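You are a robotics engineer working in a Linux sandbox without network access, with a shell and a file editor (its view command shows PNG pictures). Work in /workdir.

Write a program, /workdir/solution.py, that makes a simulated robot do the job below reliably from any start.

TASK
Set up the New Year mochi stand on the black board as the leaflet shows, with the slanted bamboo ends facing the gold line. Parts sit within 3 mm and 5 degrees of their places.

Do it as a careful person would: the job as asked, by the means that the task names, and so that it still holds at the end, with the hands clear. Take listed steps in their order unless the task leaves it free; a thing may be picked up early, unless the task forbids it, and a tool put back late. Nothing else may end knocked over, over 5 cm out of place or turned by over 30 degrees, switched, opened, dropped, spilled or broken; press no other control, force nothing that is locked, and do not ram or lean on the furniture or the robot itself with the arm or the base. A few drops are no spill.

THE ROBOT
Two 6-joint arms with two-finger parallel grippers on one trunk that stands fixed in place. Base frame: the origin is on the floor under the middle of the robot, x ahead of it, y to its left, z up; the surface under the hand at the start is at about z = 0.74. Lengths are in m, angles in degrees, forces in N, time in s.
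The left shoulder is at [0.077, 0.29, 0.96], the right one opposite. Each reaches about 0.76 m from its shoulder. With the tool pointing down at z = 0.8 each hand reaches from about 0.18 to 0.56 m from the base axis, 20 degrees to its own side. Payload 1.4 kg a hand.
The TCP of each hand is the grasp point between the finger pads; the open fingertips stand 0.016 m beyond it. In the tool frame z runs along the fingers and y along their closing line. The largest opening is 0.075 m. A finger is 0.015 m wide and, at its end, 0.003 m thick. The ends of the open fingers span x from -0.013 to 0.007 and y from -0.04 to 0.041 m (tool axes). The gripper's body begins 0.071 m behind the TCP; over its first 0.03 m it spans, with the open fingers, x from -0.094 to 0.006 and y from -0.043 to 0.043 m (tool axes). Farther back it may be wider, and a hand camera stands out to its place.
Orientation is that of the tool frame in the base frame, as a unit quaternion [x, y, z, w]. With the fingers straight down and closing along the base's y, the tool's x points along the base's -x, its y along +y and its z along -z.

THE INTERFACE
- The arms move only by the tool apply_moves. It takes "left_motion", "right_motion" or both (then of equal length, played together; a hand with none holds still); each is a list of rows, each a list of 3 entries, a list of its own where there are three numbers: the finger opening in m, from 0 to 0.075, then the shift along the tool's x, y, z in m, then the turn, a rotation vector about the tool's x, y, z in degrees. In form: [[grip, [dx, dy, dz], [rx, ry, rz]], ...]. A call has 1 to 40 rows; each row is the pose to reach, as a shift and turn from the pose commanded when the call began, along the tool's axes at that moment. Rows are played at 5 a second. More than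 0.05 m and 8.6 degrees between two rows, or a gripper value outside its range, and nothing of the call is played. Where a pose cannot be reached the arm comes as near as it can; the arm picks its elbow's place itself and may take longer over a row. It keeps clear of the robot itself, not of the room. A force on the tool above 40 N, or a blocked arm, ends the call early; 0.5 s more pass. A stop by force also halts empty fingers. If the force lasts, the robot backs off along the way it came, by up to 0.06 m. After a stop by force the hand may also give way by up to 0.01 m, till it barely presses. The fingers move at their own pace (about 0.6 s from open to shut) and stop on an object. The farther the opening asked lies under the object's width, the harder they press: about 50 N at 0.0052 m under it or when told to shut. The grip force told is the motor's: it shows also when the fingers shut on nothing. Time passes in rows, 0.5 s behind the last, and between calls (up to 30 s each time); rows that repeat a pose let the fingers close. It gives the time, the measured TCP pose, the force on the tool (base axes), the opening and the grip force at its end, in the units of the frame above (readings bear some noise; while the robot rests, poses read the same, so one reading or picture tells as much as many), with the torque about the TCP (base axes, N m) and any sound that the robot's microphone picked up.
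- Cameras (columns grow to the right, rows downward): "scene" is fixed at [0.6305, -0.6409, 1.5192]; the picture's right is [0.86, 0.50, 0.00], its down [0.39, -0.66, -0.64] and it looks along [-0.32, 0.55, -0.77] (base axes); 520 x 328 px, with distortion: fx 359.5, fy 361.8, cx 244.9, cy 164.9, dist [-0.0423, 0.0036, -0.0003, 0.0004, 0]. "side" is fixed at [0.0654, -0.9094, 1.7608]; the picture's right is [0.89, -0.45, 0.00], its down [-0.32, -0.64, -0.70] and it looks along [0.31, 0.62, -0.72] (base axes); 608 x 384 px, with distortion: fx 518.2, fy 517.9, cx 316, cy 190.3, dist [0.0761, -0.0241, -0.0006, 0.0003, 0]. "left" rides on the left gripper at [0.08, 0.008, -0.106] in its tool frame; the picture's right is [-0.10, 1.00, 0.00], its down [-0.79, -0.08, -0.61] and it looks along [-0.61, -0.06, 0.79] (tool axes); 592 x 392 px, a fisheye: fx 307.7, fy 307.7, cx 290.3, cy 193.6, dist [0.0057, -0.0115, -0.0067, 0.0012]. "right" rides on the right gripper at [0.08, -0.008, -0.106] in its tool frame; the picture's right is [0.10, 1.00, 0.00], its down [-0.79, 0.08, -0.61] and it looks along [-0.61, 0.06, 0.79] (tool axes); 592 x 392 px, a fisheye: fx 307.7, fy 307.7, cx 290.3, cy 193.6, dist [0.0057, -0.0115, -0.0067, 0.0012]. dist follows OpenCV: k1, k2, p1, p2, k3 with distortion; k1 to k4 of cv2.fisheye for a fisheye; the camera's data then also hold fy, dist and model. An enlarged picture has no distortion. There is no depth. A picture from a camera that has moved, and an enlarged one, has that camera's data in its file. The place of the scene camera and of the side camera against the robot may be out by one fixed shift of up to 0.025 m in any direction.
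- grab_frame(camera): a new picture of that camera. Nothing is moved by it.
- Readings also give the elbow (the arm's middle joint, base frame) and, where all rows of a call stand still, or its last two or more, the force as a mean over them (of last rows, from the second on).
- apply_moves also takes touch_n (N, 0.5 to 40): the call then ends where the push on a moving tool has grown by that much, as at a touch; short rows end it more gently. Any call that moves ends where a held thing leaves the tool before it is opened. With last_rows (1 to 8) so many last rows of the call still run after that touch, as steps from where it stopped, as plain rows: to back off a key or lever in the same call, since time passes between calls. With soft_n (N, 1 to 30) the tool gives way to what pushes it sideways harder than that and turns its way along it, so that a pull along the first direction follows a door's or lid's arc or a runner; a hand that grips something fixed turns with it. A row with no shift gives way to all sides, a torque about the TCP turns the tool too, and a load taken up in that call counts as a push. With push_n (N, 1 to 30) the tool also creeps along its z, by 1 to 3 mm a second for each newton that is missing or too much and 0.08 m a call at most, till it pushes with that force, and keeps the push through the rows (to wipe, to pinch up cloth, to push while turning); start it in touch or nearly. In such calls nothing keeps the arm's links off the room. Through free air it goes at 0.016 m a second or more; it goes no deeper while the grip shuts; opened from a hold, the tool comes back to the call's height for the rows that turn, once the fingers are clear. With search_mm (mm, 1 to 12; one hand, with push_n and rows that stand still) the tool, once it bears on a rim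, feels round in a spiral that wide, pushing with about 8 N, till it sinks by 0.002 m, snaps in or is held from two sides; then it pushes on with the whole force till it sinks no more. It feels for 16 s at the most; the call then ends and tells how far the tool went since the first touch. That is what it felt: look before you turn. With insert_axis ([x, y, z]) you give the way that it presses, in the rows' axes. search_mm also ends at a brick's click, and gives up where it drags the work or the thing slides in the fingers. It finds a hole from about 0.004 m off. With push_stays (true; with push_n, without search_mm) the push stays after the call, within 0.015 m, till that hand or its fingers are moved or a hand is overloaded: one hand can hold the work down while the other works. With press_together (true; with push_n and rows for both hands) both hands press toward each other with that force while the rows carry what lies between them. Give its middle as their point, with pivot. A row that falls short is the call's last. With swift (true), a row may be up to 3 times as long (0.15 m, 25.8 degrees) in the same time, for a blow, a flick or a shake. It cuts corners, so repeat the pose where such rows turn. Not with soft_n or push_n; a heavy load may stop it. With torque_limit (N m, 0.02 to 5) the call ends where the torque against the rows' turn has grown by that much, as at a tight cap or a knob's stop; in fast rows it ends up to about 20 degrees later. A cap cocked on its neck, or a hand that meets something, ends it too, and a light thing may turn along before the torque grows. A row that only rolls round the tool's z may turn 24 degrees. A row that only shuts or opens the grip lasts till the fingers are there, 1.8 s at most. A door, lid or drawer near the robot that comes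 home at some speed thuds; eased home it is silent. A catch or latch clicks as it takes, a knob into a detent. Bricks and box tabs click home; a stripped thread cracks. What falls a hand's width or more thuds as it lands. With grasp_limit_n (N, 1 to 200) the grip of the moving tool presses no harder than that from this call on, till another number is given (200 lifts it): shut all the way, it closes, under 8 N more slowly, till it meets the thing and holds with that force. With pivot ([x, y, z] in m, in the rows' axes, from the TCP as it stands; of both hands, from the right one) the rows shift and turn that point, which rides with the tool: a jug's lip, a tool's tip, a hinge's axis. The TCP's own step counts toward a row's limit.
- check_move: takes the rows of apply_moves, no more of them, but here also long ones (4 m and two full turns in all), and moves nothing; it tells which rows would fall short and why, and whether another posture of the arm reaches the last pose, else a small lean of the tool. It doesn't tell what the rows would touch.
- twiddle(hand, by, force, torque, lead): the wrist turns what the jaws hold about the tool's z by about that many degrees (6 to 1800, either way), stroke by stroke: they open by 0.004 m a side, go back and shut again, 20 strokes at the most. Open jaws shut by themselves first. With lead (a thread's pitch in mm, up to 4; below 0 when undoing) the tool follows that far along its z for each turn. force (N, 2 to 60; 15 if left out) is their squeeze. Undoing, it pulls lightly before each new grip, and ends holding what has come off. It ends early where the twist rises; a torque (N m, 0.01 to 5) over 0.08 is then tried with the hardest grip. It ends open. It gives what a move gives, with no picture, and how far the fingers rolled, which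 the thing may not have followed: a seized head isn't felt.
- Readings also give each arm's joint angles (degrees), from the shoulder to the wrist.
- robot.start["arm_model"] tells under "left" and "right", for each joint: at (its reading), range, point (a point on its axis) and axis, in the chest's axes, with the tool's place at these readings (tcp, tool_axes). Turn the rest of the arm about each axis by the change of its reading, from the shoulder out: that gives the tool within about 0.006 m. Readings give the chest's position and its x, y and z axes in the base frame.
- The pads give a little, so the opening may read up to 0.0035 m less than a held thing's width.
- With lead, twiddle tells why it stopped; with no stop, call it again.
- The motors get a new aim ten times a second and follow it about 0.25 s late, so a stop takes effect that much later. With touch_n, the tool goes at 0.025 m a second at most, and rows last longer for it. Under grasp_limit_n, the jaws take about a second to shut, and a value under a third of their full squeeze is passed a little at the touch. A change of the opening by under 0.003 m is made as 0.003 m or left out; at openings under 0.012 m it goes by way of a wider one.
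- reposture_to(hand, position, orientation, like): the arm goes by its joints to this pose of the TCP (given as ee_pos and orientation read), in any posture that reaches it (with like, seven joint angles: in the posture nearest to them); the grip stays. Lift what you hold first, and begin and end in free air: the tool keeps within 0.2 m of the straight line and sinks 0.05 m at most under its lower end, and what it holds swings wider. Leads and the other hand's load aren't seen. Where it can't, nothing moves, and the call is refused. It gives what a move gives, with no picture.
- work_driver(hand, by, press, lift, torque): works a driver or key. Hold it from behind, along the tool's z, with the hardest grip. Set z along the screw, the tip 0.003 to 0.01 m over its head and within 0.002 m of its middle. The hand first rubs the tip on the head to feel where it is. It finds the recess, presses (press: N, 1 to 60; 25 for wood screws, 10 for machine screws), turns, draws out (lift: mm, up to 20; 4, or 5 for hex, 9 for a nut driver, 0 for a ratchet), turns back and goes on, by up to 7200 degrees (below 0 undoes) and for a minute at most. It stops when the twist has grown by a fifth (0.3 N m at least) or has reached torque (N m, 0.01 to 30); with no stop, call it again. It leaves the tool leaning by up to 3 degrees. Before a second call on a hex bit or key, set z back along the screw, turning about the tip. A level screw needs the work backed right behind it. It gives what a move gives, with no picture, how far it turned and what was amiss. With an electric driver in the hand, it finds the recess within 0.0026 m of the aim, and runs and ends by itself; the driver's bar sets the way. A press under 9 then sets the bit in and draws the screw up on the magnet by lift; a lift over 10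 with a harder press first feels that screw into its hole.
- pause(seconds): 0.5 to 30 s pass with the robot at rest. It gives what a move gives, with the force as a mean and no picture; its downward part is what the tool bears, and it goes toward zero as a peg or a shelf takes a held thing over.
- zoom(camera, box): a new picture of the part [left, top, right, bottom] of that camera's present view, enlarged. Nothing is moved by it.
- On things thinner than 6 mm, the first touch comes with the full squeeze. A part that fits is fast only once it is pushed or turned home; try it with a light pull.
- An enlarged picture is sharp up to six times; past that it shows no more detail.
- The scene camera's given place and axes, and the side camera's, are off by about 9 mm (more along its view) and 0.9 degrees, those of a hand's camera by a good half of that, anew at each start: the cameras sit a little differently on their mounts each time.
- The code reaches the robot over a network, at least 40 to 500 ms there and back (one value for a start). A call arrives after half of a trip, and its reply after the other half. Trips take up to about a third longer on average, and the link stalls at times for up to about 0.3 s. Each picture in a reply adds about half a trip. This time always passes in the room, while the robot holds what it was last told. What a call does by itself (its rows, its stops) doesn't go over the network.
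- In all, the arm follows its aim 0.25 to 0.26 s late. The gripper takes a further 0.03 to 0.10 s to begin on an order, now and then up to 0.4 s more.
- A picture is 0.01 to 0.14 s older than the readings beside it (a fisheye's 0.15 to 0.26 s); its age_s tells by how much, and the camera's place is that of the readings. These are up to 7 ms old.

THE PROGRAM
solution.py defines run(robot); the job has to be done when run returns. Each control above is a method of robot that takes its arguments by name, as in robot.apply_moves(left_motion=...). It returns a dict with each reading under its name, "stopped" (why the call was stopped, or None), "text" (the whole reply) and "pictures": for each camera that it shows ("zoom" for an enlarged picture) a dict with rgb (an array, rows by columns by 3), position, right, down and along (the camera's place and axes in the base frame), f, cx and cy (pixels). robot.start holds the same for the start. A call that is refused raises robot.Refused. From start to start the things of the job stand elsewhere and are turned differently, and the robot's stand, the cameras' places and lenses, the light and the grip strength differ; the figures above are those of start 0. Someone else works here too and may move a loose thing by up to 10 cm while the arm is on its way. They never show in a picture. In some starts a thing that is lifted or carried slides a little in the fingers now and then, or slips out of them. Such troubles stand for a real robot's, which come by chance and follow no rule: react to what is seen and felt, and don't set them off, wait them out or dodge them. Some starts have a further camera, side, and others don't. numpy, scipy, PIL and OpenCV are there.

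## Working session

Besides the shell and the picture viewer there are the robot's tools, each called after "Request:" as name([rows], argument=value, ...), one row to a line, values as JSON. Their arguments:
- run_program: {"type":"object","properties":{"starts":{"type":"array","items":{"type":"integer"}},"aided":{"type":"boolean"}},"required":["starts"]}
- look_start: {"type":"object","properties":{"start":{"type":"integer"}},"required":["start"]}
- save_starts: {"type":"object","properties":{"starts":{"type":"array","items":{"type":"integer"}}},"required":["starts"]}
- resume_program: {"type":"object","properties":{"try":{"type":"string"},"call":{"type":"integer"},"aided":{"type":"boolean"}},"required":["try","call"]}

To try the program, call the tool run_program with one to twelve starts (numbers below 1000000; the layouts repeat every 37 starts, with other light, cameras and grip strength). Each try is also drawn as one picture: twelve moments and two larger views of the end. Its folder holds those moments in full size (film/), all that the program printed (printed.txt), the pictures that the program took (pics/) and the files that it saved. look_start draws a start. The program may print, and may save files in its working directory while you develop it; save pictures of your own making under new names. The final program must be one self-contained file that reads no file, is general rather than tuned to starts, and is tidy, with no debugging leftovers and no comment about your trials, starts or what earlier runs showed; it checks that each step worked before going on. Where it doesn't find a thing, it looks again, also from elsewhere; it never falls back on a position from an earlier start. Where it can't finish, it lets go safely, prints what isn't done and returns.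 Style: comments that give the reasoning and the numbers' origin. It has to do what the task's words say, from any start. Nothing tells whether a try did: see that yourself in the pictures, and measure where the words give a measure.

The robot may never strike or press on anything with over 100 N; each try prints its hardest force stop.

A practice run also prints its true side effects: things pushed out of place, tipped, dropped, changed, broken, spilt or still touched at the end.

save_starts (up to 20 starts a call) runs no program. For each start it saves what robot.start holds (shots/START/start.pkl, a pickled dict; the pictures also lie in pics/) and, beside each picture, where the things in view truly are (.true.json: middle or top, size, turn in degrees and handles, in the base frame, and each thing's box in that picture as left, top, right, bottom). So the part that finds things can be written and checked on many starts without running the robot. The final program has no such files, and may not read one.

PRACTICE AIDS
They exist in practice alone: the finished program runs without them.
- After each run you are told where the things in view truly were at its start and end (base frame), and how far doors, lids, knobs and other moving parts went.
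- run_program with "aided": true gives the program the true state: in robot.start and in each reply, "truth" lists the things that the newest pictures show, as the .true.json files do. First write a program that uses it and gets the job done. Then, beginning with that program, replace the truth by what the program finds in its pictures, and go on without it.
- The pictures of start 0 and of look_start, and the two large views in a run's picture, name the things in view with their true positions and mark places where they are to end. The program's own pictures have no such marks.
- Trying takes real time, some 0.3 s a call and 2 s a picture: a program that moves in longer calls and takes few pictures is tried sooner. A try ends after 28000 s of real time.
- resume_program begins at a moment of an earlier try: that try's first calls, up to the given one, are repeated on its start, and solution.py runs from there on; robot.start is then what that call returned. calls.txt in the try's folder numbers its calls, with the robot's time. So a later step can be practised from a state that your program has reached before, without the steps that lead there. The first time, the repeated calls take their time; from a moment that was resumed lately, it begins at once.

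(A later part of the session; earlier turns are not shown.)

```bash
cd /workdir && cat src/30_arm.py && cat src/80_eyes.py
```

```text
# The arm's errors, with what is known of them beforehand (mean, spread). They were identified by
# watching the board from many postures. The offsets and the camera's seat change at every start.
OFFSET, GIVE, BACKLASH, SEAT, STAND = (slice(n, n + 6) for n in range(0, 30, 6))
ERROR_MEAN = np.r_[np.zeros(6),
                   np.array([0, -0.04, -0.015, -0.19, -0.3, -0.12]) * DEG,   # per N m on the joint
                   np.array([-0.19, -0.05, 0, 0, -0.07, -0.06]) * DEG,
                   np.zeros(6),
                   np.array([0, 0, 0, 0, -1.0 * DEG, 0])]
ERROR_SPREAD = np.r_[np.array([0.5, 0.6, 0.6, 2.5, 2.5, 2.5]) * DEG,
                     np.array([0.02, 0.02, 0.02, 0.1, 0.1, 0.1]) * DEG,
                     np.full(6, 0.07 * DEG),
                     [5 * MM] * 3, [0.5 * DEG] * 3,
                     [2 * MM] * 3, [0.3 * DEG] * 3]
STIFFNESS = np.array([80.0, 80, 80, 10, 10, 10])  # N m per radian of lag, from the force readings
OPEN = 0.075
SOFT_STEP = 5 * MM  # more than the fingers' least step of 3 mm and their play


def camera_seat(sign):
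    """The hand camera in the tool frame, as the task gives it; columns: right, down, along."""
    axes = np.array([[0.0978 * sign, -0.7867, -0.6096], [0.9952, 0.0775 * sign, 0.0596 * sign], [0, -0.6125, 0.7905]])
    return pose(Rotation.from_matrix(axes).as_matrix(), (0.08, -0.008 * sign, -0.106))


class Arm:
    """Moves one arm in true joint angles, making up for its friction and for the errors of its readings."""

    def __init__(self, robot, side):
        self.robot, self.side, self.other = robot, side, None
        self.kin = Kinematics(robot.start, side)
        self.errors = ERROR_MEAN.copy()
        self.drift = np.eye(4)  # what the calibration leaves over in the present posture, as a look at the board tells
        self.grip = OPEN
        self.load = None  # a held part
        self.span, self.closed_to = None, None  # its width in the grip, and the reading of that
        self.hold, self.first_hold = None, None  # its pose in the tool frame, now and as it was taken
        self.read(robot.start)
        self.aim, self.way, self.astray = self.q.copy(), np.zeros(6), True

    def read(self, reply):
        side = self.side
        self.reported = pose(Rotation.from_quat(reply[side + "_orientation"]).as_matrix(), reply[side + "_ee_pos"])
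        self.width, self.squeeze = reply[side + "_gripper_width"], reply[side + "_grasp_force"]
        # Joint readings are rounded to 0.1 degrees; the tool's place, read to 0.1 mm, refines them.
        q = np.array(reply[side + "_joint angles"])[JOINTS] * DEG
        weight = 1 / np.array([1e-4] * 3 + [6e-4] * 3)
        J = np.vstack([self.kin.jacobian(q, self.reported[:3, 3]) * weight[:, None], np.eye(6) / 5e-4])
        miss = np.r_[offset(self.reported, self.kin.forward(q)) * weight, np.zeros(6)]
        self.q = q + np.linalg.lstsq(J, miss, rcond=None)[0]

    # The error model. Errors may be a stack, for the calibration's derivatives.

    def slack(self, q, lag, errors):
        """True minus read joint angles: the gears give, and take up their play, with the torque they carry."""
        torque = STIFFNESS * lag - self.kin.weight_torque(q)
        return (errors[..., OFFSET] + errors[..., GIVE] * torque
                + errors[..., BACKLASH] * np.tanh(torque / (0.002 * STIFFNESS)))

    def stand(self, errors):
        return nudged(pose(p=self.kin.base), errors[..., STAND]) @ pose(p=-self.kin.base)

    def seat(self, errors=None):
        return nudged(camera_seat(self.kin.sign), (self.errors if errors is None else errors)[..., SEAT])

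    def joints(self):
        return self.q + self.slack(self.q, self.aim - self.q, self.errors)

    def tool(self, joints=None):
        return self.drift @ self.stand(self.errors) @ self.kin.forward(self.joints() if joints is None else joints)

    def joints_for(self, T):
        return self.kin.inverse(inv(self.drift @ self.stand(self.errors)) @ T)

    def room(self, joints):
        return self.kin.room(joints - self.errors[OFFSET])

    def lag(self, q, way):
        """How far a joint that turns this way comes to rest behind its aim; measured, about 0.25 degrees scatter."""
        load = np.abs(self.kin.weight_torque(q))
        band = np.array([0.48, 0.4, 0.9, 0.55, 0.52, 0.8]) + np.array([0, 0.12, 0, 0.5, 2.6, 0]) * load
        return (np.array([0, -0.32, -0.1, -0.2, 0, 0]) + way * band) * DEG

    def aim_for(self, joints, way):
        lag = self.lag(joints, way)
        return joints - self.slack(joints, lag, self.errors) + lag

    # Motion

    def reposture(self, T):
        """A move to an absolute pose, after which the aim is known again."""
        self.aim = self.aim_for(self.joints_for(T), 0)
        T = self.kin.forward(self.aim)
        self.read(self.robot.reposture_to(hand=self.side, position=T[:3, 3].tolist(),
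                                          orientation=Rotation.from_matrix(T[:3, :3]).as_quat().tolist(),
                                          like=np.insert(self.aim / DEG, 2, 0).tolist()))
        self.way, self.astray = np.zeros(6), False

    def play(self, aims, **options):
        """Sends joint aims as rows, split to keep within a row's limits. Returns why it was stopped, if it was."""
        rows = [self.aim]
        for aim in aims:
            step = offset(self.kin.forward(aim), self.kin.forward(rows[-1]))
            parts = int(max(np.linalg.norm(step[:3]) / 0.046, np.linalg.norm(step[3:]) / (8 * DEG))) + 1
            rows += list(np.linspace(rows[-1], aim, parts + 1)[1:])
        for first in range(1, len(rows), 40):
            steps = inv(self.kin.forward(self.aim)) @ self.kin.forward(np.array(rows[first:first + 40]))
            motion = [[float(self.grip), T[:3, 3].tolist(), (rotv(T[:3, :3]) / DEG).tolist()] for T in steps]
            reply = self.robot.apply_moves(**{self.side + "_motion": motion}, **options)
            self.aim = rows[first:first + 40][-1]
            stopped = reply["stopped"] or ("short by" in reply["text"] and "a row fell short")
            for arm in self, self.other:
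                arm.read(reply)
                if stopped:  # that resets the commands of both arms
                    arm.aim, arm.way, arm.astray = arm.q.copy(), np.zeros(6), "now the measured one" not in stopped
            if stopped:
                return stopped
        return None

    def follow(self, path, rest=0):
        """Runs through true joint angles, each aim led by the lag; a joint with nothing to do is left alone."""
        if self.room(np.asarray(path)).min() < -3 * DEG:
            raise Trouble("the way leads out of the arm's reach")
        at, aim, aims = self.joints(), self.aim, []
        start, way = at, self.way
        surplus = aim - self.aim_for(at, way)  # the friction here beyond the model; it fades within a few degrees
        for goal in path:
            turns = np.abs(goal - at) > 0.04 * DEG
            surplus = np.where(turns & (np.sign(goal - at) != way), 0, surplus)
            way, at = np.where(turns, np.sign(goal - at), way), np.where(turns, goal, at)
            aim = np.where(turns, self.aim_for(goal, way) + surplus * np.exp(-np.abs(at - start) / (3 * DEG)), aim)
            aims.append(np.clip(aim, self.kin.low + 0.1 * DEG, self.kin.high - 0.1 * DEG))
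        self.way = way
        return self.play(aims + aims[-1:] * rest)

    def travel(self, corners, speed, rest=3):
        """Goes through joint angles, from the first, easing in and out."""
        gone = np.r_[0, np.cumsum(np.abs(np.diff(corners, axis=0) * (1, 1, 1, 0.7, 0.7, 0.7)).max(1))]
        along = gone[-1] * eased(int(gone[-1] / speed * 5) + 2)
        return self.follow(np.array([np.interp(along, gone, angles) for angles in np.transpose(corners)]).T, rest)

    def straight(self, A, B, speed):
        """Joint angles along the straight way from A to B, five a second. A stretched arm turns its joints
        far for a short way; a joint's turn counts as the arc of a 0.2 m lever."""
        step = offset(B, A)
        length = max(np.linalg.norm(step[:3]), 0.2 * np.abs(self.joints_for(B) - self.joints_for(A)).max())
        return self.joints_for(nudged(A, eased(int(length / speed * 5) + 2)[:, None] * step))

    def line(self, T, speed):
        return self.follow(self.straight(self.tool(), T, speed), rest=2)

    def bearing(self, joints, depth):
        """The lead of the joints that presses the load's foot straight down, as hard as an aim that much lower.
        With an aim that is merely lower the soft wrist gives way, and a long part skids by two thirds of the depth."""
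        rise = self.kin.jacobian(joints, (self.kin.forward(joints) @ self.hold)[:3, 3])[2]
        return -depth * rise / STIFFNESS / np.sum(rise ** 2 / STIFFNESS)

    def press(self, T, depth):
        path = self.straight(self.tool(), T, 0.01)
        return self.follow(np.vstack([path, path[-1] + self.bearing(path[-1], depth) * eased(2)[:, None]]), rest=2)

    def stir(self, T):
        """Bears down with a newton or two in shrinking circles round T: a part caught on its mouth finds the way in."""
        left = np.linspace(1, 0, 21)[:, None]
        path = self.joints_for(shifted(T, 3 * MM * np.sqrt(left) * turn(2, 5 * np.pi * left[:, 0])[:, 0]))
        return self.follow(path + self.bearing(path[-1], 8 * MM), rest=2)

    def nudge(self, goal, point, tolerance):
        """One small correction of the tool, judged at a point of it. Every joint that moves adds its scatter,
        twice as much if it has to reverse, so the set of joints that promises the least error is taken."""
        at, tool = self.joints(), self.tool()
        miss = offset(goal @ pose(p=point), tool @ pose(p=point)) / tolerance
        J = self.kin.jacobian(at, apply(self.kin.forward(at), point)) / tolerance[:, None]
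        best, least = None, np.inf
        for chosen in itertools.product((0, 1), repeat=6):
            if any(chosen):
                step = np.linalg.lstsq(J * chosen, miss, rcond=None)[0]
                scatter = chosen * np.where(np.sign(step) == self.way, 0.12, 0.24) * DEG * (1, 1.5, 1.5, 1, 1, 1)
                cost = np.sum((miss - J @ step) ** 2) + np.sum((J * scatter) ** 2)
                if cost < least:
                    best, least = step, cost
        return self.follow([at + best], rest=3)

    def settle(self, goal, point, tolerance, tries=6):
        """Corrects until the point is within the tolerances (three shifts, three turns) of its goal."""
        for _ in range(tries):
            if np.all(np.abs(offset(goal @ pose(p=point), self.tool() @ pose(p=point))) < tolerance):
                break
            self.nudge(goal, point, tolerance)

    def approach(self, T):
        """A straight move whose last 25 mm are slow: that lands within a millimetre; a fast one overshoots by two."""
        start = self.tool()
        slow = nudged(T, offset(start, T) * min(1, 0.025 / np.linalg.norm(start[:3, 3] - T[:3, 3])))
        return self.follow(np.vstack([self.straight(start, slow, 0.06), self.straight(slow, T, 0.012)]), rest=2)

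    def feels_load(self):
        """Empty fingers shut all the way; the thinnest part reads 2 mm."""
        return self.width > 1.2 * MM

    def relax(self):
        """Stops pressing, so that the hand doesn't start forward and drag its load as the fingers open."""
        self.way = np.zeros(6)
        return self.play([self.aim_for(self.joints(), self.way)] * 3)

    def set_grip(self, opening, rows=2, **options):
        self.grip = opening
        return self.play([self.aim] * rows, **options)

    def follow_load(self, **options):
        """Lets the fingers close till they rest on their load, or on each other. On a soft one they are sent
        only a step ahead at a time; no mochi is narrower than 20 mm."""
        for _ in range(15):
            before = self.width
            self.set_grip(before - SOFT_STEP if self.grip and before > 0.02 else 0, **options)
            if abs(self.width - before) < 0.5 * MM:
                break


def eased(rows):
    share = np.linspace(0, 1, rows + 1)[1:]
    return (share + share ** 2 * (3 - 2 * share)) / 2


# ---------------------------------------------------------------- looking

BOARD_Z = TABLE_Z + 0.022
GOOD = 0.6  # right fits have a quality of 0.7 to 1, wrong ones seldom over 0.5


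class HandView(View):
    """A hand camera's picture, kept with the arm's readings so that it can be placed anew after a calibration."""

    def __init__(self, picture, arm):
        super().__init__(picture, None)
        self.arm, self.q, self.lag, self.opening = arm, arm.q, arm.aim - arm.q, arm.width
        self.other_arm = arm_bodies(arm.other, arm.other.joints(), arm.other.width, [LINK_RADIUS] * 3)

    def tool(self):
        return self.arm.tool(self.q + self.arm.slack(self.q, self.lag, self.arm.errors))


class Eyes:
    """Finds the things in the hand cameras' pictures. The fixed cameras are too far off and miss parts of the table."""

    def __init__(self, robot, scene):
        self.robot, self.scene = robot, scene
        self.calibration = Calibration(scene.arms)

    def update(self, views):
        """Places the views, and what may hide things in them, by what is now known."""
        for view in views:
            view.camera = view.tool() @ view.arm.seat()
            view.screens = [(None, *body, 2 * MM) for body in hand_bodies(view.tool(), view.opening)[:-1]]
            view.screens += [(thing.shape, thing.pose, thing.shape.solids, 1.5 * MM) for thing in self.scene.things()]
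            view.screens += [(None, *body, 5 * MM) for body in view.other_arm]
        return views

    def whole(self, arm):
        return self.update([HandView(self.robot.grab_frame(camera=arm.side)["pictures"][arm.side], arm)])[0]

    def close_up(self, view, points):
        """An enlarged picture round these points; it shows finer detail than the whole one."""
        uv, size = view.project(points), np.array(view.rgb.shape[1::-1])
        half = min(max(0.6 * np.ptp(uv, axis=0).max(), 50), size[1] / 2 - 1)
        middle = np.clip((uv.min(0) + uv.max(0)) / 2, half, size - half)
        reply = self.robot.zoom(camera=view.arm.side, box=[int(c) for c in (*(middle - half), *(middle + half))])
        return self.update([HandView(reply["pictures"]["zoom"], view.arm)])[0]

    def calibrate(self, views):
        """From the first pictures: each camera's seat on its hand, the board's place and the arms' errors."""
        board = self.scene.board
        for arm in self.scene.arms:
            own = [view for view in views if view.arm is arm]
            for view in own:
                view.camera, view.screens = arm.seat(), []
            found = climb(own, fingers_shape(), np.eye(4), spread(5, 5, 0.5, 0.5))
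            if found.quality > GOOD and not arm.load:
                self.calibration.tips[arm] = apply(inv(arm.seat()) @ found.pose, FINGERTIPS)
        # At first a camera's direction is off by up to 7 degrees, so each view is searched by itself.
        for rough in True, False:
            self.calibration.records, seen = {arm: [] for arm in self.scene.arms}, []
            for view in self.update(views):
                if rough:
                    spots = patches(view, board.patch, BOARD_Z + board.patch.height * MM)
                    guesses = [standing(x, y, BOARD_Z, yaw * DEG) for yaw in (0, -15, 15, -30, 30) for x, y, _ in spots]
                for T in guesses if rough else [board.pose]:
                    found = climb([view], board.shape, T, spread(10, 12, 3.5, 3.5) if rough else spread(3, 3, 1, 1))
                    if found.quality > 0.8 and found.count > 150:
                        self.calibration.add(view, found)
                        seen.append(found.pose)
                        break
            if not all(self.calibration.records.values()):
                return False
            board.pose = self.calibration.solve(standing(*seen[0][:2, 3], BOARD_Z, yaw_of(seen[0])))
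        return True

    def find_leaflet(self, views, last_look):
        """It stands behind the board, 0.2 to 0.3 m from the red block. It matters only as something to keep off,
        so if it doesn't show even at the last look, the hands keep off the nearest of these places."""
        leaflet, board = self.scene.leaflet, self.scene.board
        guesses = [board.pose @ standing(0.24, y, TABLE_Z - BOARD_Z) for y in (0, -0.07, 0.07)]
        fits = [climb(self.update(views), leaflet.shape, T, spread(25, 3, 1, 5)) for T in guesses]
        found = max(fits, key=lambda f: f.quality)
        if found.quality > 0.45:
            leaflet.pose = standing(*found.pose[:2, 3], TABLE_Z, yaw_of(found.pose))
        elif last_look:
            leaflet.pose = board.pose @ standing(0.2, 0, TABLE_Z - BOARD_Z)

    def leads(self, part, view, last):
        """Stacks of poses worth trying for a part, one for each patch of its colour. At first it stands on the table,
        the fan facing the robot in its holder. A lost one may lie in any way, on the board or on the stack too; as its
        patch may not stand out there, a grid round the place where it was last, and its own places, are tried too."""
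        scene, is_fan = self.scene, part is self.scene.fan
        stacks = [IN_HOLDER @ pose(turn(2, np.arange(-60, 61, 30) * DEG)) if is_fan else part.rests(0)]
        levels, others = [TABLE_Z], scene.bodies([part, scene.holder] if is_fan else [part])
        if part.lost:
            stacks += [part.rests(lean) for lean in part.leans]
            levels += [BOARD_Z + other.places[0, 2, 3] for other in scene.parts[:5]]
        for rests, level in itertools.product(stacks, levels):
            feet = patches(view, part.patch, level + apply(rests[0], part.patch.height * MM * UP)[2])
            if part is scene.parts[0] and rests is stacks[0]:  # the pedestal's dark patch may run into the floor's
                feet = np.vstack([feet, square_rims(view, 26 * MM, level + part.box[:, 2].max())])
            if last is not None and rests is stacks[0]:
                feet = np.vstack([feet, last + np.mgrid[-2:3, -2:3, :1].reshape(3, -1).T * 0.015])
            for x, y, _ in feet:
                below, above = distances(np.array([[(x, y, level + z)] for z in (-2 * MM, 12 * MM)]), 0, others).min(1)
                if below < 6 * MM < above and (last is None or np.hypot(x - last[0], y - last[1]) < 0.2):
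                    yield standing(x, y, level) @ rests
        if part.lost:
            yield from (T @ part.rests(0) for T in scene.free_places(part)[::part.turns])

    def find(self, part, views, last=None):
        """The best fit of a part to any lead in these views, or None."""
        tries = [(np.linalg.norm(guesses[0, :3, 3] - view.eye), view, guesses)
                 for view in self.update(views) for guesses in self.leads(part, view, last)]
        best, merit = None, GOOD - 0.25
        for distance, view, guesses in sorted(tries, key=lambda attempt: attempt[0]):
            handicap = 0.3 * distance  # far off, even a wrong shape comes within a pixel
            if 0.95 - handicap > merit:
                lean, pivot = 7 if part.lost else 0.7, pose(p=apply(guesses[0], part.patch.height * MM * UP))
                fits = [fit([view], part.shape, T, spread_about(T, pivot, (6, 6, 1.5), (lean, lean, 12)))
                        for T in guesses]
                T = max(fits, key=sureness).pose
                found = fit([view], part.shape, T, spread_about(T, pivot, (4, 4, 1), (lean / 2, lean / 2, 8)))
                if sureness(found) - handicap > merit and self.scene.vacant(part, found.pose):
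                    best, merit = found, sureness(found) - handicap
        return best

    def see_board(self, view):
        """Learns from the board in this view and makes the arm's pose agree with it. Tells whether the board showed.
        The pedestal and the dish hide much of it, so once they sit in their places their own edges count with it."""
        arm, board = view.arm, self.scene.board
        riders = [(part.shape, inv(board.pose) @ part.pose) for part in self.scene.parts[:2] if part.done]
        found = climb([view], board.shape, board.pose, spread(3, 3, 0.7, 0.7), riders)
        if found.quality < GOOD or found.count < 60:
            return False
        if riders:  # they sit only within a millimetre of where they are thought to be, so the board has the last word
            alone = fit([view], board.shape, found.pose, spread(1, 1, 0.3, 0.3))
            found = alone if alone.quality > 0.7 and alone.count > 100 else found
        in_camera = inv(view.camera) @ found.pose
        if found.quality > 0.8 and found.count > 200:
            self.calibration.add(view, found)
            change = self.calibration.solve(board.pose) @ inv(board.pose)
            for thing in self.scene.things():
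                thing.pose = change @ thing.pose
        arm.drift = np.eye(4)
        arm.drift = board.pose @ inv(view.tool() @ arm.seat() @ in_camera)
        self.update([view])
        return True

    def measure(self, part, views, spread, guesses=None):
        """Fits a part near its known pose, or the best of some guesses, in enlarged pictures. None if it isn't seen."""
        guesses = [part.pose] if guesses is None else guesses
        closes = [self.close_up(view, np.vstack([apply(T, part.box) for T in guesses])) for view in views]
        in_holder = part is self.scene.fan and self.scene.in_holder()
        riders = [(self.scene.holder.shape, inv(IN_HOLDER))] if in_holder else []
        fits = [climb(closes, part.shape, T, spread, riders) for T in guesses]
        found = fit(closes, part.shape, max(fits, key=support if part.lost else sureness).pose, spread / 2, riders)
        if found.quality <= GOOD - 0.1:
            return None
        if part is self.scene.fan:
            return self.scene.footed(found.pose)
        T = part.alike(found.pose, part.pose)
        if part.soft and len(views) == 1 and not self.scene.hand_with(part):
            return self.scene.bedded(part, T, views[0].eye)
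        return T


def sureness(found):
    """A fit's quality, less an allowance for chance where only a part of the thing shows."""
    return found.quality - 0.4 * (1 - found.share)


def support(found):
    """How many more of a fit's points lie on edges than off them. An orange that is thought to lie on its leaf
    fits as well as one that stands, but explains less of the picture."""
    return (2 * found.quality - 1) * found.count
```

```bash
cd /workdir && cat src/70_planning.py
```

```text
# ---------------------------------------------------------------- clearance, ways and plans

HOVER = 22 * MM      # a part's foot above the mouth of its place; slow descents this long land best
TRAVEL_ROOM = 0.022  # beside a moving arm, which trails its aim and cuts corners
TRAVEL_SPEED = 25 * DEG
LINK_RADIUS = 0.04
# The controller keeps this far from the axes of the other upper arm, forearm and wrist, as check_move shows.
LINK_GUARDS = 0.14, 0.11, 0.095
TRUNK = [cuboid((-200, 145), (-400, 400), (0, 930)), cuboid((-100, 115), (-100, 100), (930, 1700))]
# Other people's things stand farther along the bench, none within 0.58 m of the board's middle.
NEIGHBOURS = [cuboid((-300, 400), y, (-22, 80)) for y in ((570, 1200), (-1200, -570))]
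NEIGHBOURS += [cuboid((80, 400), (540, 1200), (-22, 250))]

# A part's way to a goal with one grip. Sink: how deep it goes in there. Taker: the other hand's move, at a hand-over.
Move = collections.namedtuple("Move", "cost arm grip width goal sink taker", defaults=[None, 0, None])


def cheapest(moves):
    return min([Move(np.inf, None, None, None), *moves], key=lambda move: move.cost)


def hand_bodies(tool, opening):
    """The hand as posed groups of solids, the camera last."""
    fingers = [(tool @ pose(p=(0, side * opening / 2, 0)), finger) for finger, side in zip(FINGERS, (1, -1))]
    return fingers + [(tool, PALM), (tool, CAMERA)]


def link_points(arm, joints):
    """The elbow, the middle of the forearm, and the two joints of the wrist."""
    points = arm.kin.links(joints)[1]
    return np.stack([points[..., 2, :], points[..., 2:4, :].mean(-2), points[..., 3, :], points[..., 4, :]], -2)


def arm_bodies(arm, joints, opening, radii=LINK_GUARDS):
    ball = lathe([(450, -1000), (1050, -420), (1050, 420), (450, 1000)], sides=8).points
    points = arm.kin.links(joints)[1]
    links = [Solid(np.vstack([r * ball + points[i], r * ball + points[i + 1]])) for i, r in enumerate(radii, 1)]
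    return [(np.eye(4), links)] + hand_bodies(arm.tool(joints), opening)


def arm_distances(arm, joints, opening, bodies, load=None, care=1):
    """Distances as above for the arm at a stack of joint angles; the load is points in the tool frame."""
    hand, needs = HAND_POINTS + HAND_SIDES * np.reshape(opening, (-1, 1, 1)) / 2, care * HAND_ROOM
    if load is not None:
        hand, needs = np.vstack([hand[0], load]), np.r_[needs, np.zeros(len(load))]
    points = np.concatenate([apply(arm.tool(joints), hand), link_points(arm, joints)], -2)
    return distances(points, np.r_[needs, np.full(4, LINK_RADIUS)], bodies)


def stand_off(part, T, tool):
    """Where the hand starts toward a grip: halfway between above it and behind it, 25 mm over the part's top."""
    way = unit(UP - tool[..., :3, 2] - tool[..., :3, 1] * tool[..., 2:3, 1])  # in the plane between the fingers
    rise = apply(T, part.box)[..., 2].max(-1) - tool[..., 2, 3] + 0.016 * np.abs(tool[..., 2, 2]) + 0.025
    return shifted(tool, way * (rise / np.maximum(way[..., 2], 0.3))[..., None])


class Scene:
    """What is known of the bench, and what the arms can do on it."""

    def __init__(self, arms):
        self.arms, self.parts = arms, parts_in_order()
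        arms[1].other, arms[0].other = arms
        self.board = Thing("board", board_shape(), Patch(IS_RED, 8, (600, 3500)))
        self.leaflet, self.holder = Thing("leaflet", leaflet_shape()), Thing("fan holder", holder_shape())
        self.fan = next(part for part in self.parts if part.name == "fan")

    def due(self):
        return next((part for part in self.parts if not part.done), None)

    def carry_loads(self):
        for arm in self.arms:
            if arm.load:
                arm.load.pose = arm.tool() @ arm.hold

    def things(self, without=()):
        self.carry_loads()
        return [thing for thing in (self.board, self.leaflet, self.holder, *self.parts)
                if thing.pose is not None and thing not in without]

    def bodies(self, without=()):
        found = [(thing.pose, thing.shape.solids) for thing in self.things(without)] + [(np.eye(4), TRUNK)]
        if self.board.pose is not None:
            found.append((standing(*self.board.pose[:3, 3]), NEIGHBOURS))
        return found

    def bodies_for(self, arm):
        """All that this arm must keep off, the other arm included, and the points of its own load."""
        other = arm.other
        load = arm.load and apply(arm.hold, arm.load.points)
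        return self.bodies([arm.load]) + arm_bodies(other, other.joints(), other.grip), load

    # Ways

    def way(self, arm, goal):
        """The shortest clear way to these joint angles, by way of poses above and behind its ends: its corners
        and its speed. Where no roomy way exists, one with half the room is taken at half the speed."""
        start = arm.joints()
        bodies, load = self.bodies_for(arm)
        ends = np.array([start, goal])
        end_room = arm_distances(arm, ends, arm.grip, bodies, load)
        known = {}

        def clear(a, b, care):
            if (a.tobytes(), b.tobytes()) not in known:
                path = np.linspace(a, b, int(np.abs(b - a).max() / (2 * DEG)) + 2)
                gone = np.linalg.norm(arm.tool(path)[:, None, :3, 3] - arm.tool(ends)[:, :3, 3], axis=-1)
                known[a.tobytes(), b.tobytes()] = gone[..., None], arm_distances(arm, path, arm.grip, bodies, load)
            gone, room = known[a.tobytes(), b.tobytes()]
            # Near its ends a way may be as tight as they are.
            return np.all(room >= np.minimum((end_room - 2 * MM + 0.2 * care ** 2 * gone).min(1), care * TRAVEL_ROOM))

        def corners(joints):
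            T = arm.tool(joints)
            back = unit((arm.kin.base - T[:3, 3]) * (1, 1, 0))
            shifts = np.array([up * UP + b * back
                               for up in (0.03, 0.06, 0.1, 0.15, 0.21) for b in (0, 0.04, 0.09, 0.16)])
            found = arm.joints_for(shifted(T, shifts))
            found[:, 3] = np.minimum(found[:, 3], 80 * DEG)  # high up, the hand has to lean forward
            return [joints, *found[arm.room(found) > 3 * DEG]]

        def length(way):
            return np.linalg.norm(np.diff(way, axis=0) * (1, 1, 1, 0.5, 0.5, 0.3), axis=1).sum()

        ways = sorted(((start, a, b, goal) for a in corners(start) for b in corners(goal)), key=length)
        for care, way in itertools.product((1, 0.5), ways):
            if clear(*way[:2], care) and clear(*way[2:], care) and clear(*way[1:3], care):
                return np.array(way), care * TRAVEL_SPEED
        return None

    def viewpoints(self, arm, points, distance, without=()):
        """Poses of the tool from which the camera sees these points from that far, clear of its fingers.
        Each has a cost that grows with what is hidden, and as the arm nears a joint's end or a thing."""
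        headings, tilts = np.mgrid[-100:101:12.5, -30:51:10].reshape(2, -1) * DEG
        R, seat = turn(2, headings) @ turn(1, -tilts) @ FINGERS_DOWN, arm.seat()
        tools = pose(R, points.mean(0) - R @ apply(seat, distance * unit(np.array([0, -0.25, 1]))))
        joints, (bodies, _) = arm.joints_for(tools), self.bodies_for(arm)
        able = arm.room(joints) > 6 * DEG
        gaps = arm_distances(arm, joints[able], OPEN, bodies).min(-1) if able.any() else []
        other, found = arm.other, []
        screens = self.bodies(without) + arm_bodies(other, other.joints(), other.width, [LINK_RADIUS] * 3)
        for T, q, gap in zip(tools[able], joints[able], gaps):
            if gap > 0.015:
                eye = (T @ seat)[:3, 3]
                hidden = np.any([solid.hides(apply(inv(B), eye), apply(inv(B), points), 0)
                                 for B, solids in screens for solid in solids], 0)
                found.append((3 * hidden.mean() + np.exp(-arm.room(q) / (15 * DEG)) + 40 * (FAR - gap), T))
        return found

    # Plans

    @staticmethod
    def effort(arm, part, T, grips, widths, bodies):
        """How awkward it is to take or leave a part at T with these grips: infinite if impossible, else a sum
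        that grows as joints near their ends, as the hand leans, and as it nears something. Without bodies,
        only the joints are judged. T may be a stack."""
        tools = T @ grips
        # The grip is judged a little raised, as the fingertips may brush what the part stands on.
        raised, hovering = shifted(tools, 3 * MM * UP), shifted(tools, (part.sink + HOVER) * UP)
        stations = np.stack([raised, stand_off(part, T, tools), hovering])
        joints = arm.joints_for(stations)
        room = arm.room(joints).min(0)
        cost = 2 * np.exp(-np.maximum(room, 0) / (6 * DEG)) + 0.2 * ((lean_of(-tools) - 15 * DEG) / (45 * DEG)) ** 2
        # An arm that is nearly straight is soft up and down and can hardly correct its reach.
        cost += 2 * np.exp(-np.maximum(joints[0, ..., 2] - 20 * DEG, 0) / (12 * DEG))
        cost = np.where(room > 2.5 * DEG, cost, np.inf)
        able = np.isfinite(cost)
        if bodies and able.any():
            openings = opening_for(np.broadcast_to(widths, able.shape)[able])
            ways = np.stack([joints[0][able], (joints[0][able] + joints[1][able]) / 2, joints[1][able]])
            gaps = arm_distances(arm, ways, openings, bodies, care=part.care).min(0)
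            cost[able] += np.where(gaps.min(-1) > 0, np.exp(-np.maximum(gaps, 0) / (5 * MM)).sum(-1), np.inf)
        return cost

    def efforts(self, part, poses, grips, widths):
        """The efforts by pose, arm and grip."""
        bodies = self.bodies([part])
        return np.array([[self.effort(arm, part, T, grips, widths, bodies) for arm in self.arms] for T in poses])

    def vacant(self, part, T):
        """Whether the part's twin, if it has one, is elsewhere than at T."""
        return all(np.linalg.norm((other.pose - T)[:3, 3]) > 0.03
                   for other in self.things([part]) if other.name == part.name)

    def free_places(self, part):
        return np.array([T for T in self.board.pose @ part.places if self.vacant(part, T)])

    def drift_below(self, part):
        """How far the part that carries this one in the stack stands off its own place."""
        n = self.parts.index(part)
        if 0 < n < 5 and self.parts[n - 1].done:
            return (self.parts[n - 1].pose - self.board.pose)[:3, 3] * (1, 1, 0)
        return np.zeros(3)

    def misplacement(self, part, seen):
        """How far a part seen there is from the nearest of its places, as a share of the 3 mm and 5 degrees allowed.
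        In the stack, it has to suit both the board and the part below."""
        if part is self.fan and self.in_slot(seen):  # the slot holds its foot to 0.5 mm and its heading to 4 degrees
            return lean_of(seen) * part.middle[2] / (3 * MM)
        middle = pose(p=part.middle)
        misses = np.array([offset(part.alike(seen, T) @ middle, T @ middle) for T in self.free_places(part)])
        misses[:, 2] /= 2  # heights are measured less well, and only tell whether it has gone home
        misses[:, :3] = max(misses[:, :3], misses[:, :3] - self.drift_below(part), key=np.linalg.norm)
        shifts, turns = np.linalg.norm(misses.reshape(-1, 2, 3), axis=2).T
        return np.maximum(shifts / (3 * MM), turns / (5 * DEG)).min()

    def free_spots(self, part, rest=np.eye(4)):
        """Poses on the table, in front of the board or beside it, where a part can be set down in this way.
        They leave a hand room round the part that is due."""
        board = self.board.pose[:3, 3] * (1, 1, 0)
        spots = board + np.mgrid[-0.17:0.06:0.02, -0.36:0.37:0.02, TABLE_Z:1].reshape(3, -1).T
        radius = np.linalg.norm(apply(rest, part.points)[:, :2], axis=1).max()
        room = distances(spots[:, None] + 0.015 * UP, radius, self.bodies([part]))[:, 1:].min(1) > 0.018
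        room &= spots[:, 0] - radius > board[0] - 0.21
        if self.due() is not part and self.due().pose is not None:
            room &= np.linalg.norm(spots - self.due().pose[:3, 3], axis=1) > 0.15
        return pose(turn(2, np.arange(0, 360, 15) * DEG), spots[room, None]).reshape(-1, 4, 4) @ rest

    def hand_with(self, part):
        return next((arm for arm in self.arms if arm.load is part), None)

    def on_board(self, part):
        """Whether a part is on or over the board. The fan's slot is near the edge, and the fan comes from beyond."""
        foot = apply(inv(self.board.pose), part.pose[:3, 3]) * (1, 1, 0)
        return self.board.shape.solids[0].distance(foot) < (0.025 if part is self.fan else 1e-6)

    def in_holder(self):
        return (self.holder.pose is not None and not self.hand_with(self.fan)
                and near(self.fan.pose, self.holder.pose @ IN_HOLDER, 8, 10))

    def in_slot(self, T):
        return near(T, self.board.pose @ self.fan.places[0], 3, 6)

    def footed(self, T):
        """Of the fan it is chiefly the leaf that shows. Where a fit has the foot at the depth of the slot but
        over a millimetre beside it, the lean is what is wrong: this pose keeps the leaf and puts the foot right."""
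        miss = (self.board.pose @ self.fan.places[0] - T)[:3, 3]
        if abs(miss[2]) > 3 * MM or np.linalg.norm(miss) > 6 * MM:
            return T
        leaf = pose(p=apply(T, LEAF_HEIGHT * UP))
        return leaf @ pose(rotm(np.cross(miss - np.clip(miss, -MM, MM), UP) / LEAF_HEIGHT)) @ inv(leaf) @ T

    def bedded(self, part, T, eye):
        """A mochi that has been gripped stays narrower, and so seems farther off. On the stack its height is known:
        this pose is moved to it along the line of sight, unless that is so flat that the height tells nothing."""
        miss, sight = (self.board.pose @ part.places[0] - T)[:3, 3], unit(apply(T, part.middle) - eye)
        if abs(miss[2]) > 6 * MM or np.linalg.norm(miss) > 0.02:
            return T
        return shifted(T, sight * miss[2] * sight[2] / (sight[2] ** 2 + 0.03))

    def tipped_in_slot(self):
        """Whether the fan is off its place chiefly because it leans forward or back."""
        forward, sideways = np.abs(self.fan.pose[2, :2])
        return self.in_slot(self.fan.pose) and forward > max(sideways, 1 * DEG)

    def topmost(self, part):
        """The highest part that rests on this one, or the part itself."""
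        pile = [other for other in self.parts if other.pose is not None and not other.lost
                and np.linalg.norm((other.pose - part.pose)[:2, 3]) < 0.035]
        return max(pile, key=lambda other: apply(other.pose, other.middle)[2])

    def holds(self, part):
        """The grips that a part's next move can begin with: their costs for each arm, their poses, their widths."""
        hand = self.hand_with(part)
        if hand:
            costs = np.array([[0 if arm is hand else np.inf] for arm in self.arms])
            return costs, inv(hand.hold)[None], np.array([hand.span])
        return self.efforts(part, [part.pose], part.grips, part.widths)[0] + part.doubts, part.grips, part.widths

    def plan(self, part, direct=True):
        """The next move of a part: to its place if one grip serves at both ends, else to a change of grip."""
        places, held = shifted(self.free_places(part), self.drift_below(part) / 2), self.hand_with(part)
        here, grips, widths = self.holds(part)
        there = self.efforts(part, places, grips, widths)
        k, a, g = np.unravel_index(np.argmin(here + there), there.shape)
        moves = [Move(here[a, g] + there[k, a, g], self.arms[a], grips[g], widths[g], places[k], part.sink)] * direct
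        firsts = self.easiest(here, grips, widths)
        if cheapest(moves).cost > 4:
            if held:
                there = self.efforts(part, places, part.grips, part.widths)
            seconds = self.easiest(there.min(0) + part.doubts, part.grips, part.widths)
            if part is self.fan:
                moves += self.hand_overs(part, firsts, seconds)
            else:
                moves += self.relays(part, firsts, self.free_spots(part), seconds)
        if np.isinf(cheapest(moves).cost) and lean_of(part.pose) > 20 * DEG:
            moves = self.rightings(part, firsts)
        if np.isfinite(cheapest(moves).cost):
            return cheapest(moves)
        if held:
            return self.way_out(part)
        raise NoGrip(f"no grip takes the {part.name} toward its place")

    def rightings(self, part, firsts):
        """Moves that stand a fallen part up on the table, or turn it as it lies so that a hand then can."""
        moves = self.relays(part, firsts, self.free_spots(part)) if part is not self.fan else []
        if np.isfinite(cheapest(moves).cost):
            return moves
        tilts = np.arctan2(-part.grips[:, 2, 0], -part.grips[:, 2, 2]) / DEG
        from_above = (tilts > 0) & (tilts < (115 if part is self.fan else 55))  # once the part stands
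        leans = np.where(from_above, lean_of(-part.pose @ part.grips), np.inf)
        seconds = self.easiest(np.array([leans, leans]), part.grips, part.widths)
        return self.relays(part, firsts, self.free_spots(part, part.resting(part.pose[:3, :3])), seconds)

    def hindrance(self, part):
        """A part on the table without which this one could be taken."""
        loose = [other for other in self.parts if not (other.done or other.pose is None or other in (part, self.fan))]
        for other in sorted(loose, key=lambda other: np.linalg.norm((other.pose - part.pose)[:3, 3]))[:3]:
            T, other.pose = other.pose, None
            try:
                self.plan(part)
                return other
            except NoGrip:
                continue
            finally:
                other.pose = T
        raise NoGrip(f"no grip takes the {part.name} toward its place")

    def way_out(self, part):
        """The move that leaves a held part safely: the fan in its holder, any other on the table."""
        to_holder = part is self.fan and self.holder.pose is not None
        spots = (self.holder.pose @ IN_HOLDER)[None] if to_holder else self.free_spots(part)
        move = cheapest(self.relays(part, self.easiest(*self.holds(part)), spots))
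        if np.isinf(move.cost):
            raise NoGrip(f"there is no place to set the {part.name} down")
        return move._replace(sink=HOLDER_DEPTH * to_holder)

    def steadying(self):
        """The best way to have the fingers on both faces of the fan's leaf as it stands in its slot."""
        costs, grips, widths = self.holds(self.fan)
        move = cheapest(self.easiest(np.where(widths < 5 * MM, costs, np.inf), grips, widths))
        if np.isinf(move.cost):
            raise NoGrip("no hand gets to the fan's leaf")
        return move

    def easiest(self, costs, grips, widths):
        return [Move(costs[a, g], self.arms[a], grips[g], widths[g])
                for a in (0, 1) for g in np.argsort(costs[a])[:12] if np.isfinite(costs[a, g])]

    def costs_at(self, part, moves, spots, bodies=None):
        return np.array([move.cost + self.effort(move.arm, part, spots, move.grip, move.width, bodies)
                         for move in moves])

    def relays(self, part, firsts, spots, seconds=None):
        """The best move with one of the first grips to one of the spots, where one of the second can take over."""
        def costs(spots, bodies):
            onward = 0 if seconds is None else self.costs_at(part, seconds, spots, bodies).min(0)
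            return self.costs_at(part, firsts, spots, bodies) + onward

        if not firsts or seconds == [] or not len(spots):
            return []
        # Clearance is slow to work out, so that is done for a sample of the spots that the joints allow.
        rough = costs(spots, None).min(0)
        order = np.argsort(rough)[:np.isfinite(rough).sum() + 1]
        spots = spots[order[np.unique((np.linspace(0, 0.7, 60) ** 2 * len(order)).astype(int))]]
        total = costs(spots, self.bodies([part]))
        i, k = np.unravel_index(np.argmin(total), total.shape)
        return [firsts[i]._replace(cost=total[i, k] + 1, goal=spots[k])]

    def hand_overs(self, part, firsts, seconds):
        """The fan can't stand by itself, so it goes from hand to hand in the air, low over the table.
        One that is picked up lying is passed leaning, as no hand gets low enough to hold it upright."""
        leans = (0, 25, 50) if not firsts or lean_of(-firsts[0].grip) > 65 * DEG else (0,)
        spots = np.array([standing(x, y, z, yaw * DEG)
                          for x in np.arange(0.36, 0.49, 0.04) for y in np.arange(-0.24, 0.25, 0.06)
                          for z in (0.78, 0.82, 0.86) for yaw in range(-60, 61, 15)])
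        hub = pose(p=FAN_HUB * MM)
        spots = np.vstack([spots @ hub @ pose(turn(1, lean * DEG)) @ inv(hub) for lean in leans])
        bodies = self.bodies([part])
        spots = spots[distances(apply(spots, part.points), 0, bodies).min(1) > 0.035]
        pairs = [(giver, taker, min(self.passing(part, giver, taker), self.passing(part, taker, giver)))
                 for giver in firsts for taker in seconds if giver.arm is not taker.arm]
        pairs = [(giver._replace(cost=giver.cost + 1 + 4 * np.exp(-gap / (5 * MM))), taker)
                 for giver, taker, gap in pairs if gap > 2 * MM]
        moves = []
        for giver, taker in sorted(pairs, key=lambda pair: pair[0].cost + pair[1].cost)[:12]:
            rough = self.costs_at(part, [giver, taker], spots).sum(0)
            best = spots[np.argsort(rough + 4 * spots[:, 2, 3])[:40]]
            total = self.costs_at(part, [giver, taker], best, bodies).sum(0) + 4 * (best[:, 2, 3] - 0.78)
            for k in np.argsort(total)[:np.isfinite(total).sum()]:
                joints = [move.arm.joints_for(best[k] @ move.grip) for move in (giver, taker)]
                giving_arm = arm_bodies(giver.arm, joints[0], giver.width)
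                links = distances(link_points(taker.arm, joints[1]), LINK_RADIUS, giving_arm)
                if links[1:].min() > 0.015:
                    moves.append(giver._replace(cost=total[k], goal=best[k], taker=taker))
                    break
        return moves

    @staticmethod
    def passing(part, moving, still):
        """The clearance between an open hand on its way to or from a part and the hand that holds it."""
        away = (stand_off(part, np.eye(4), moving.grip) - moving.grip)[:3, 3]
        tools = np.array([shifted(moving.grip, share * away) for share in (0, 0.15, 0.4)])
        hand = apply(tools, HAND_POINTS + HAND_SIDES * opening_for(moving.width) / 2)
        return distances(hand, HAND_ROOM / 2, hand_bodies(still.grip, still.width))[:, 1:].min()
```

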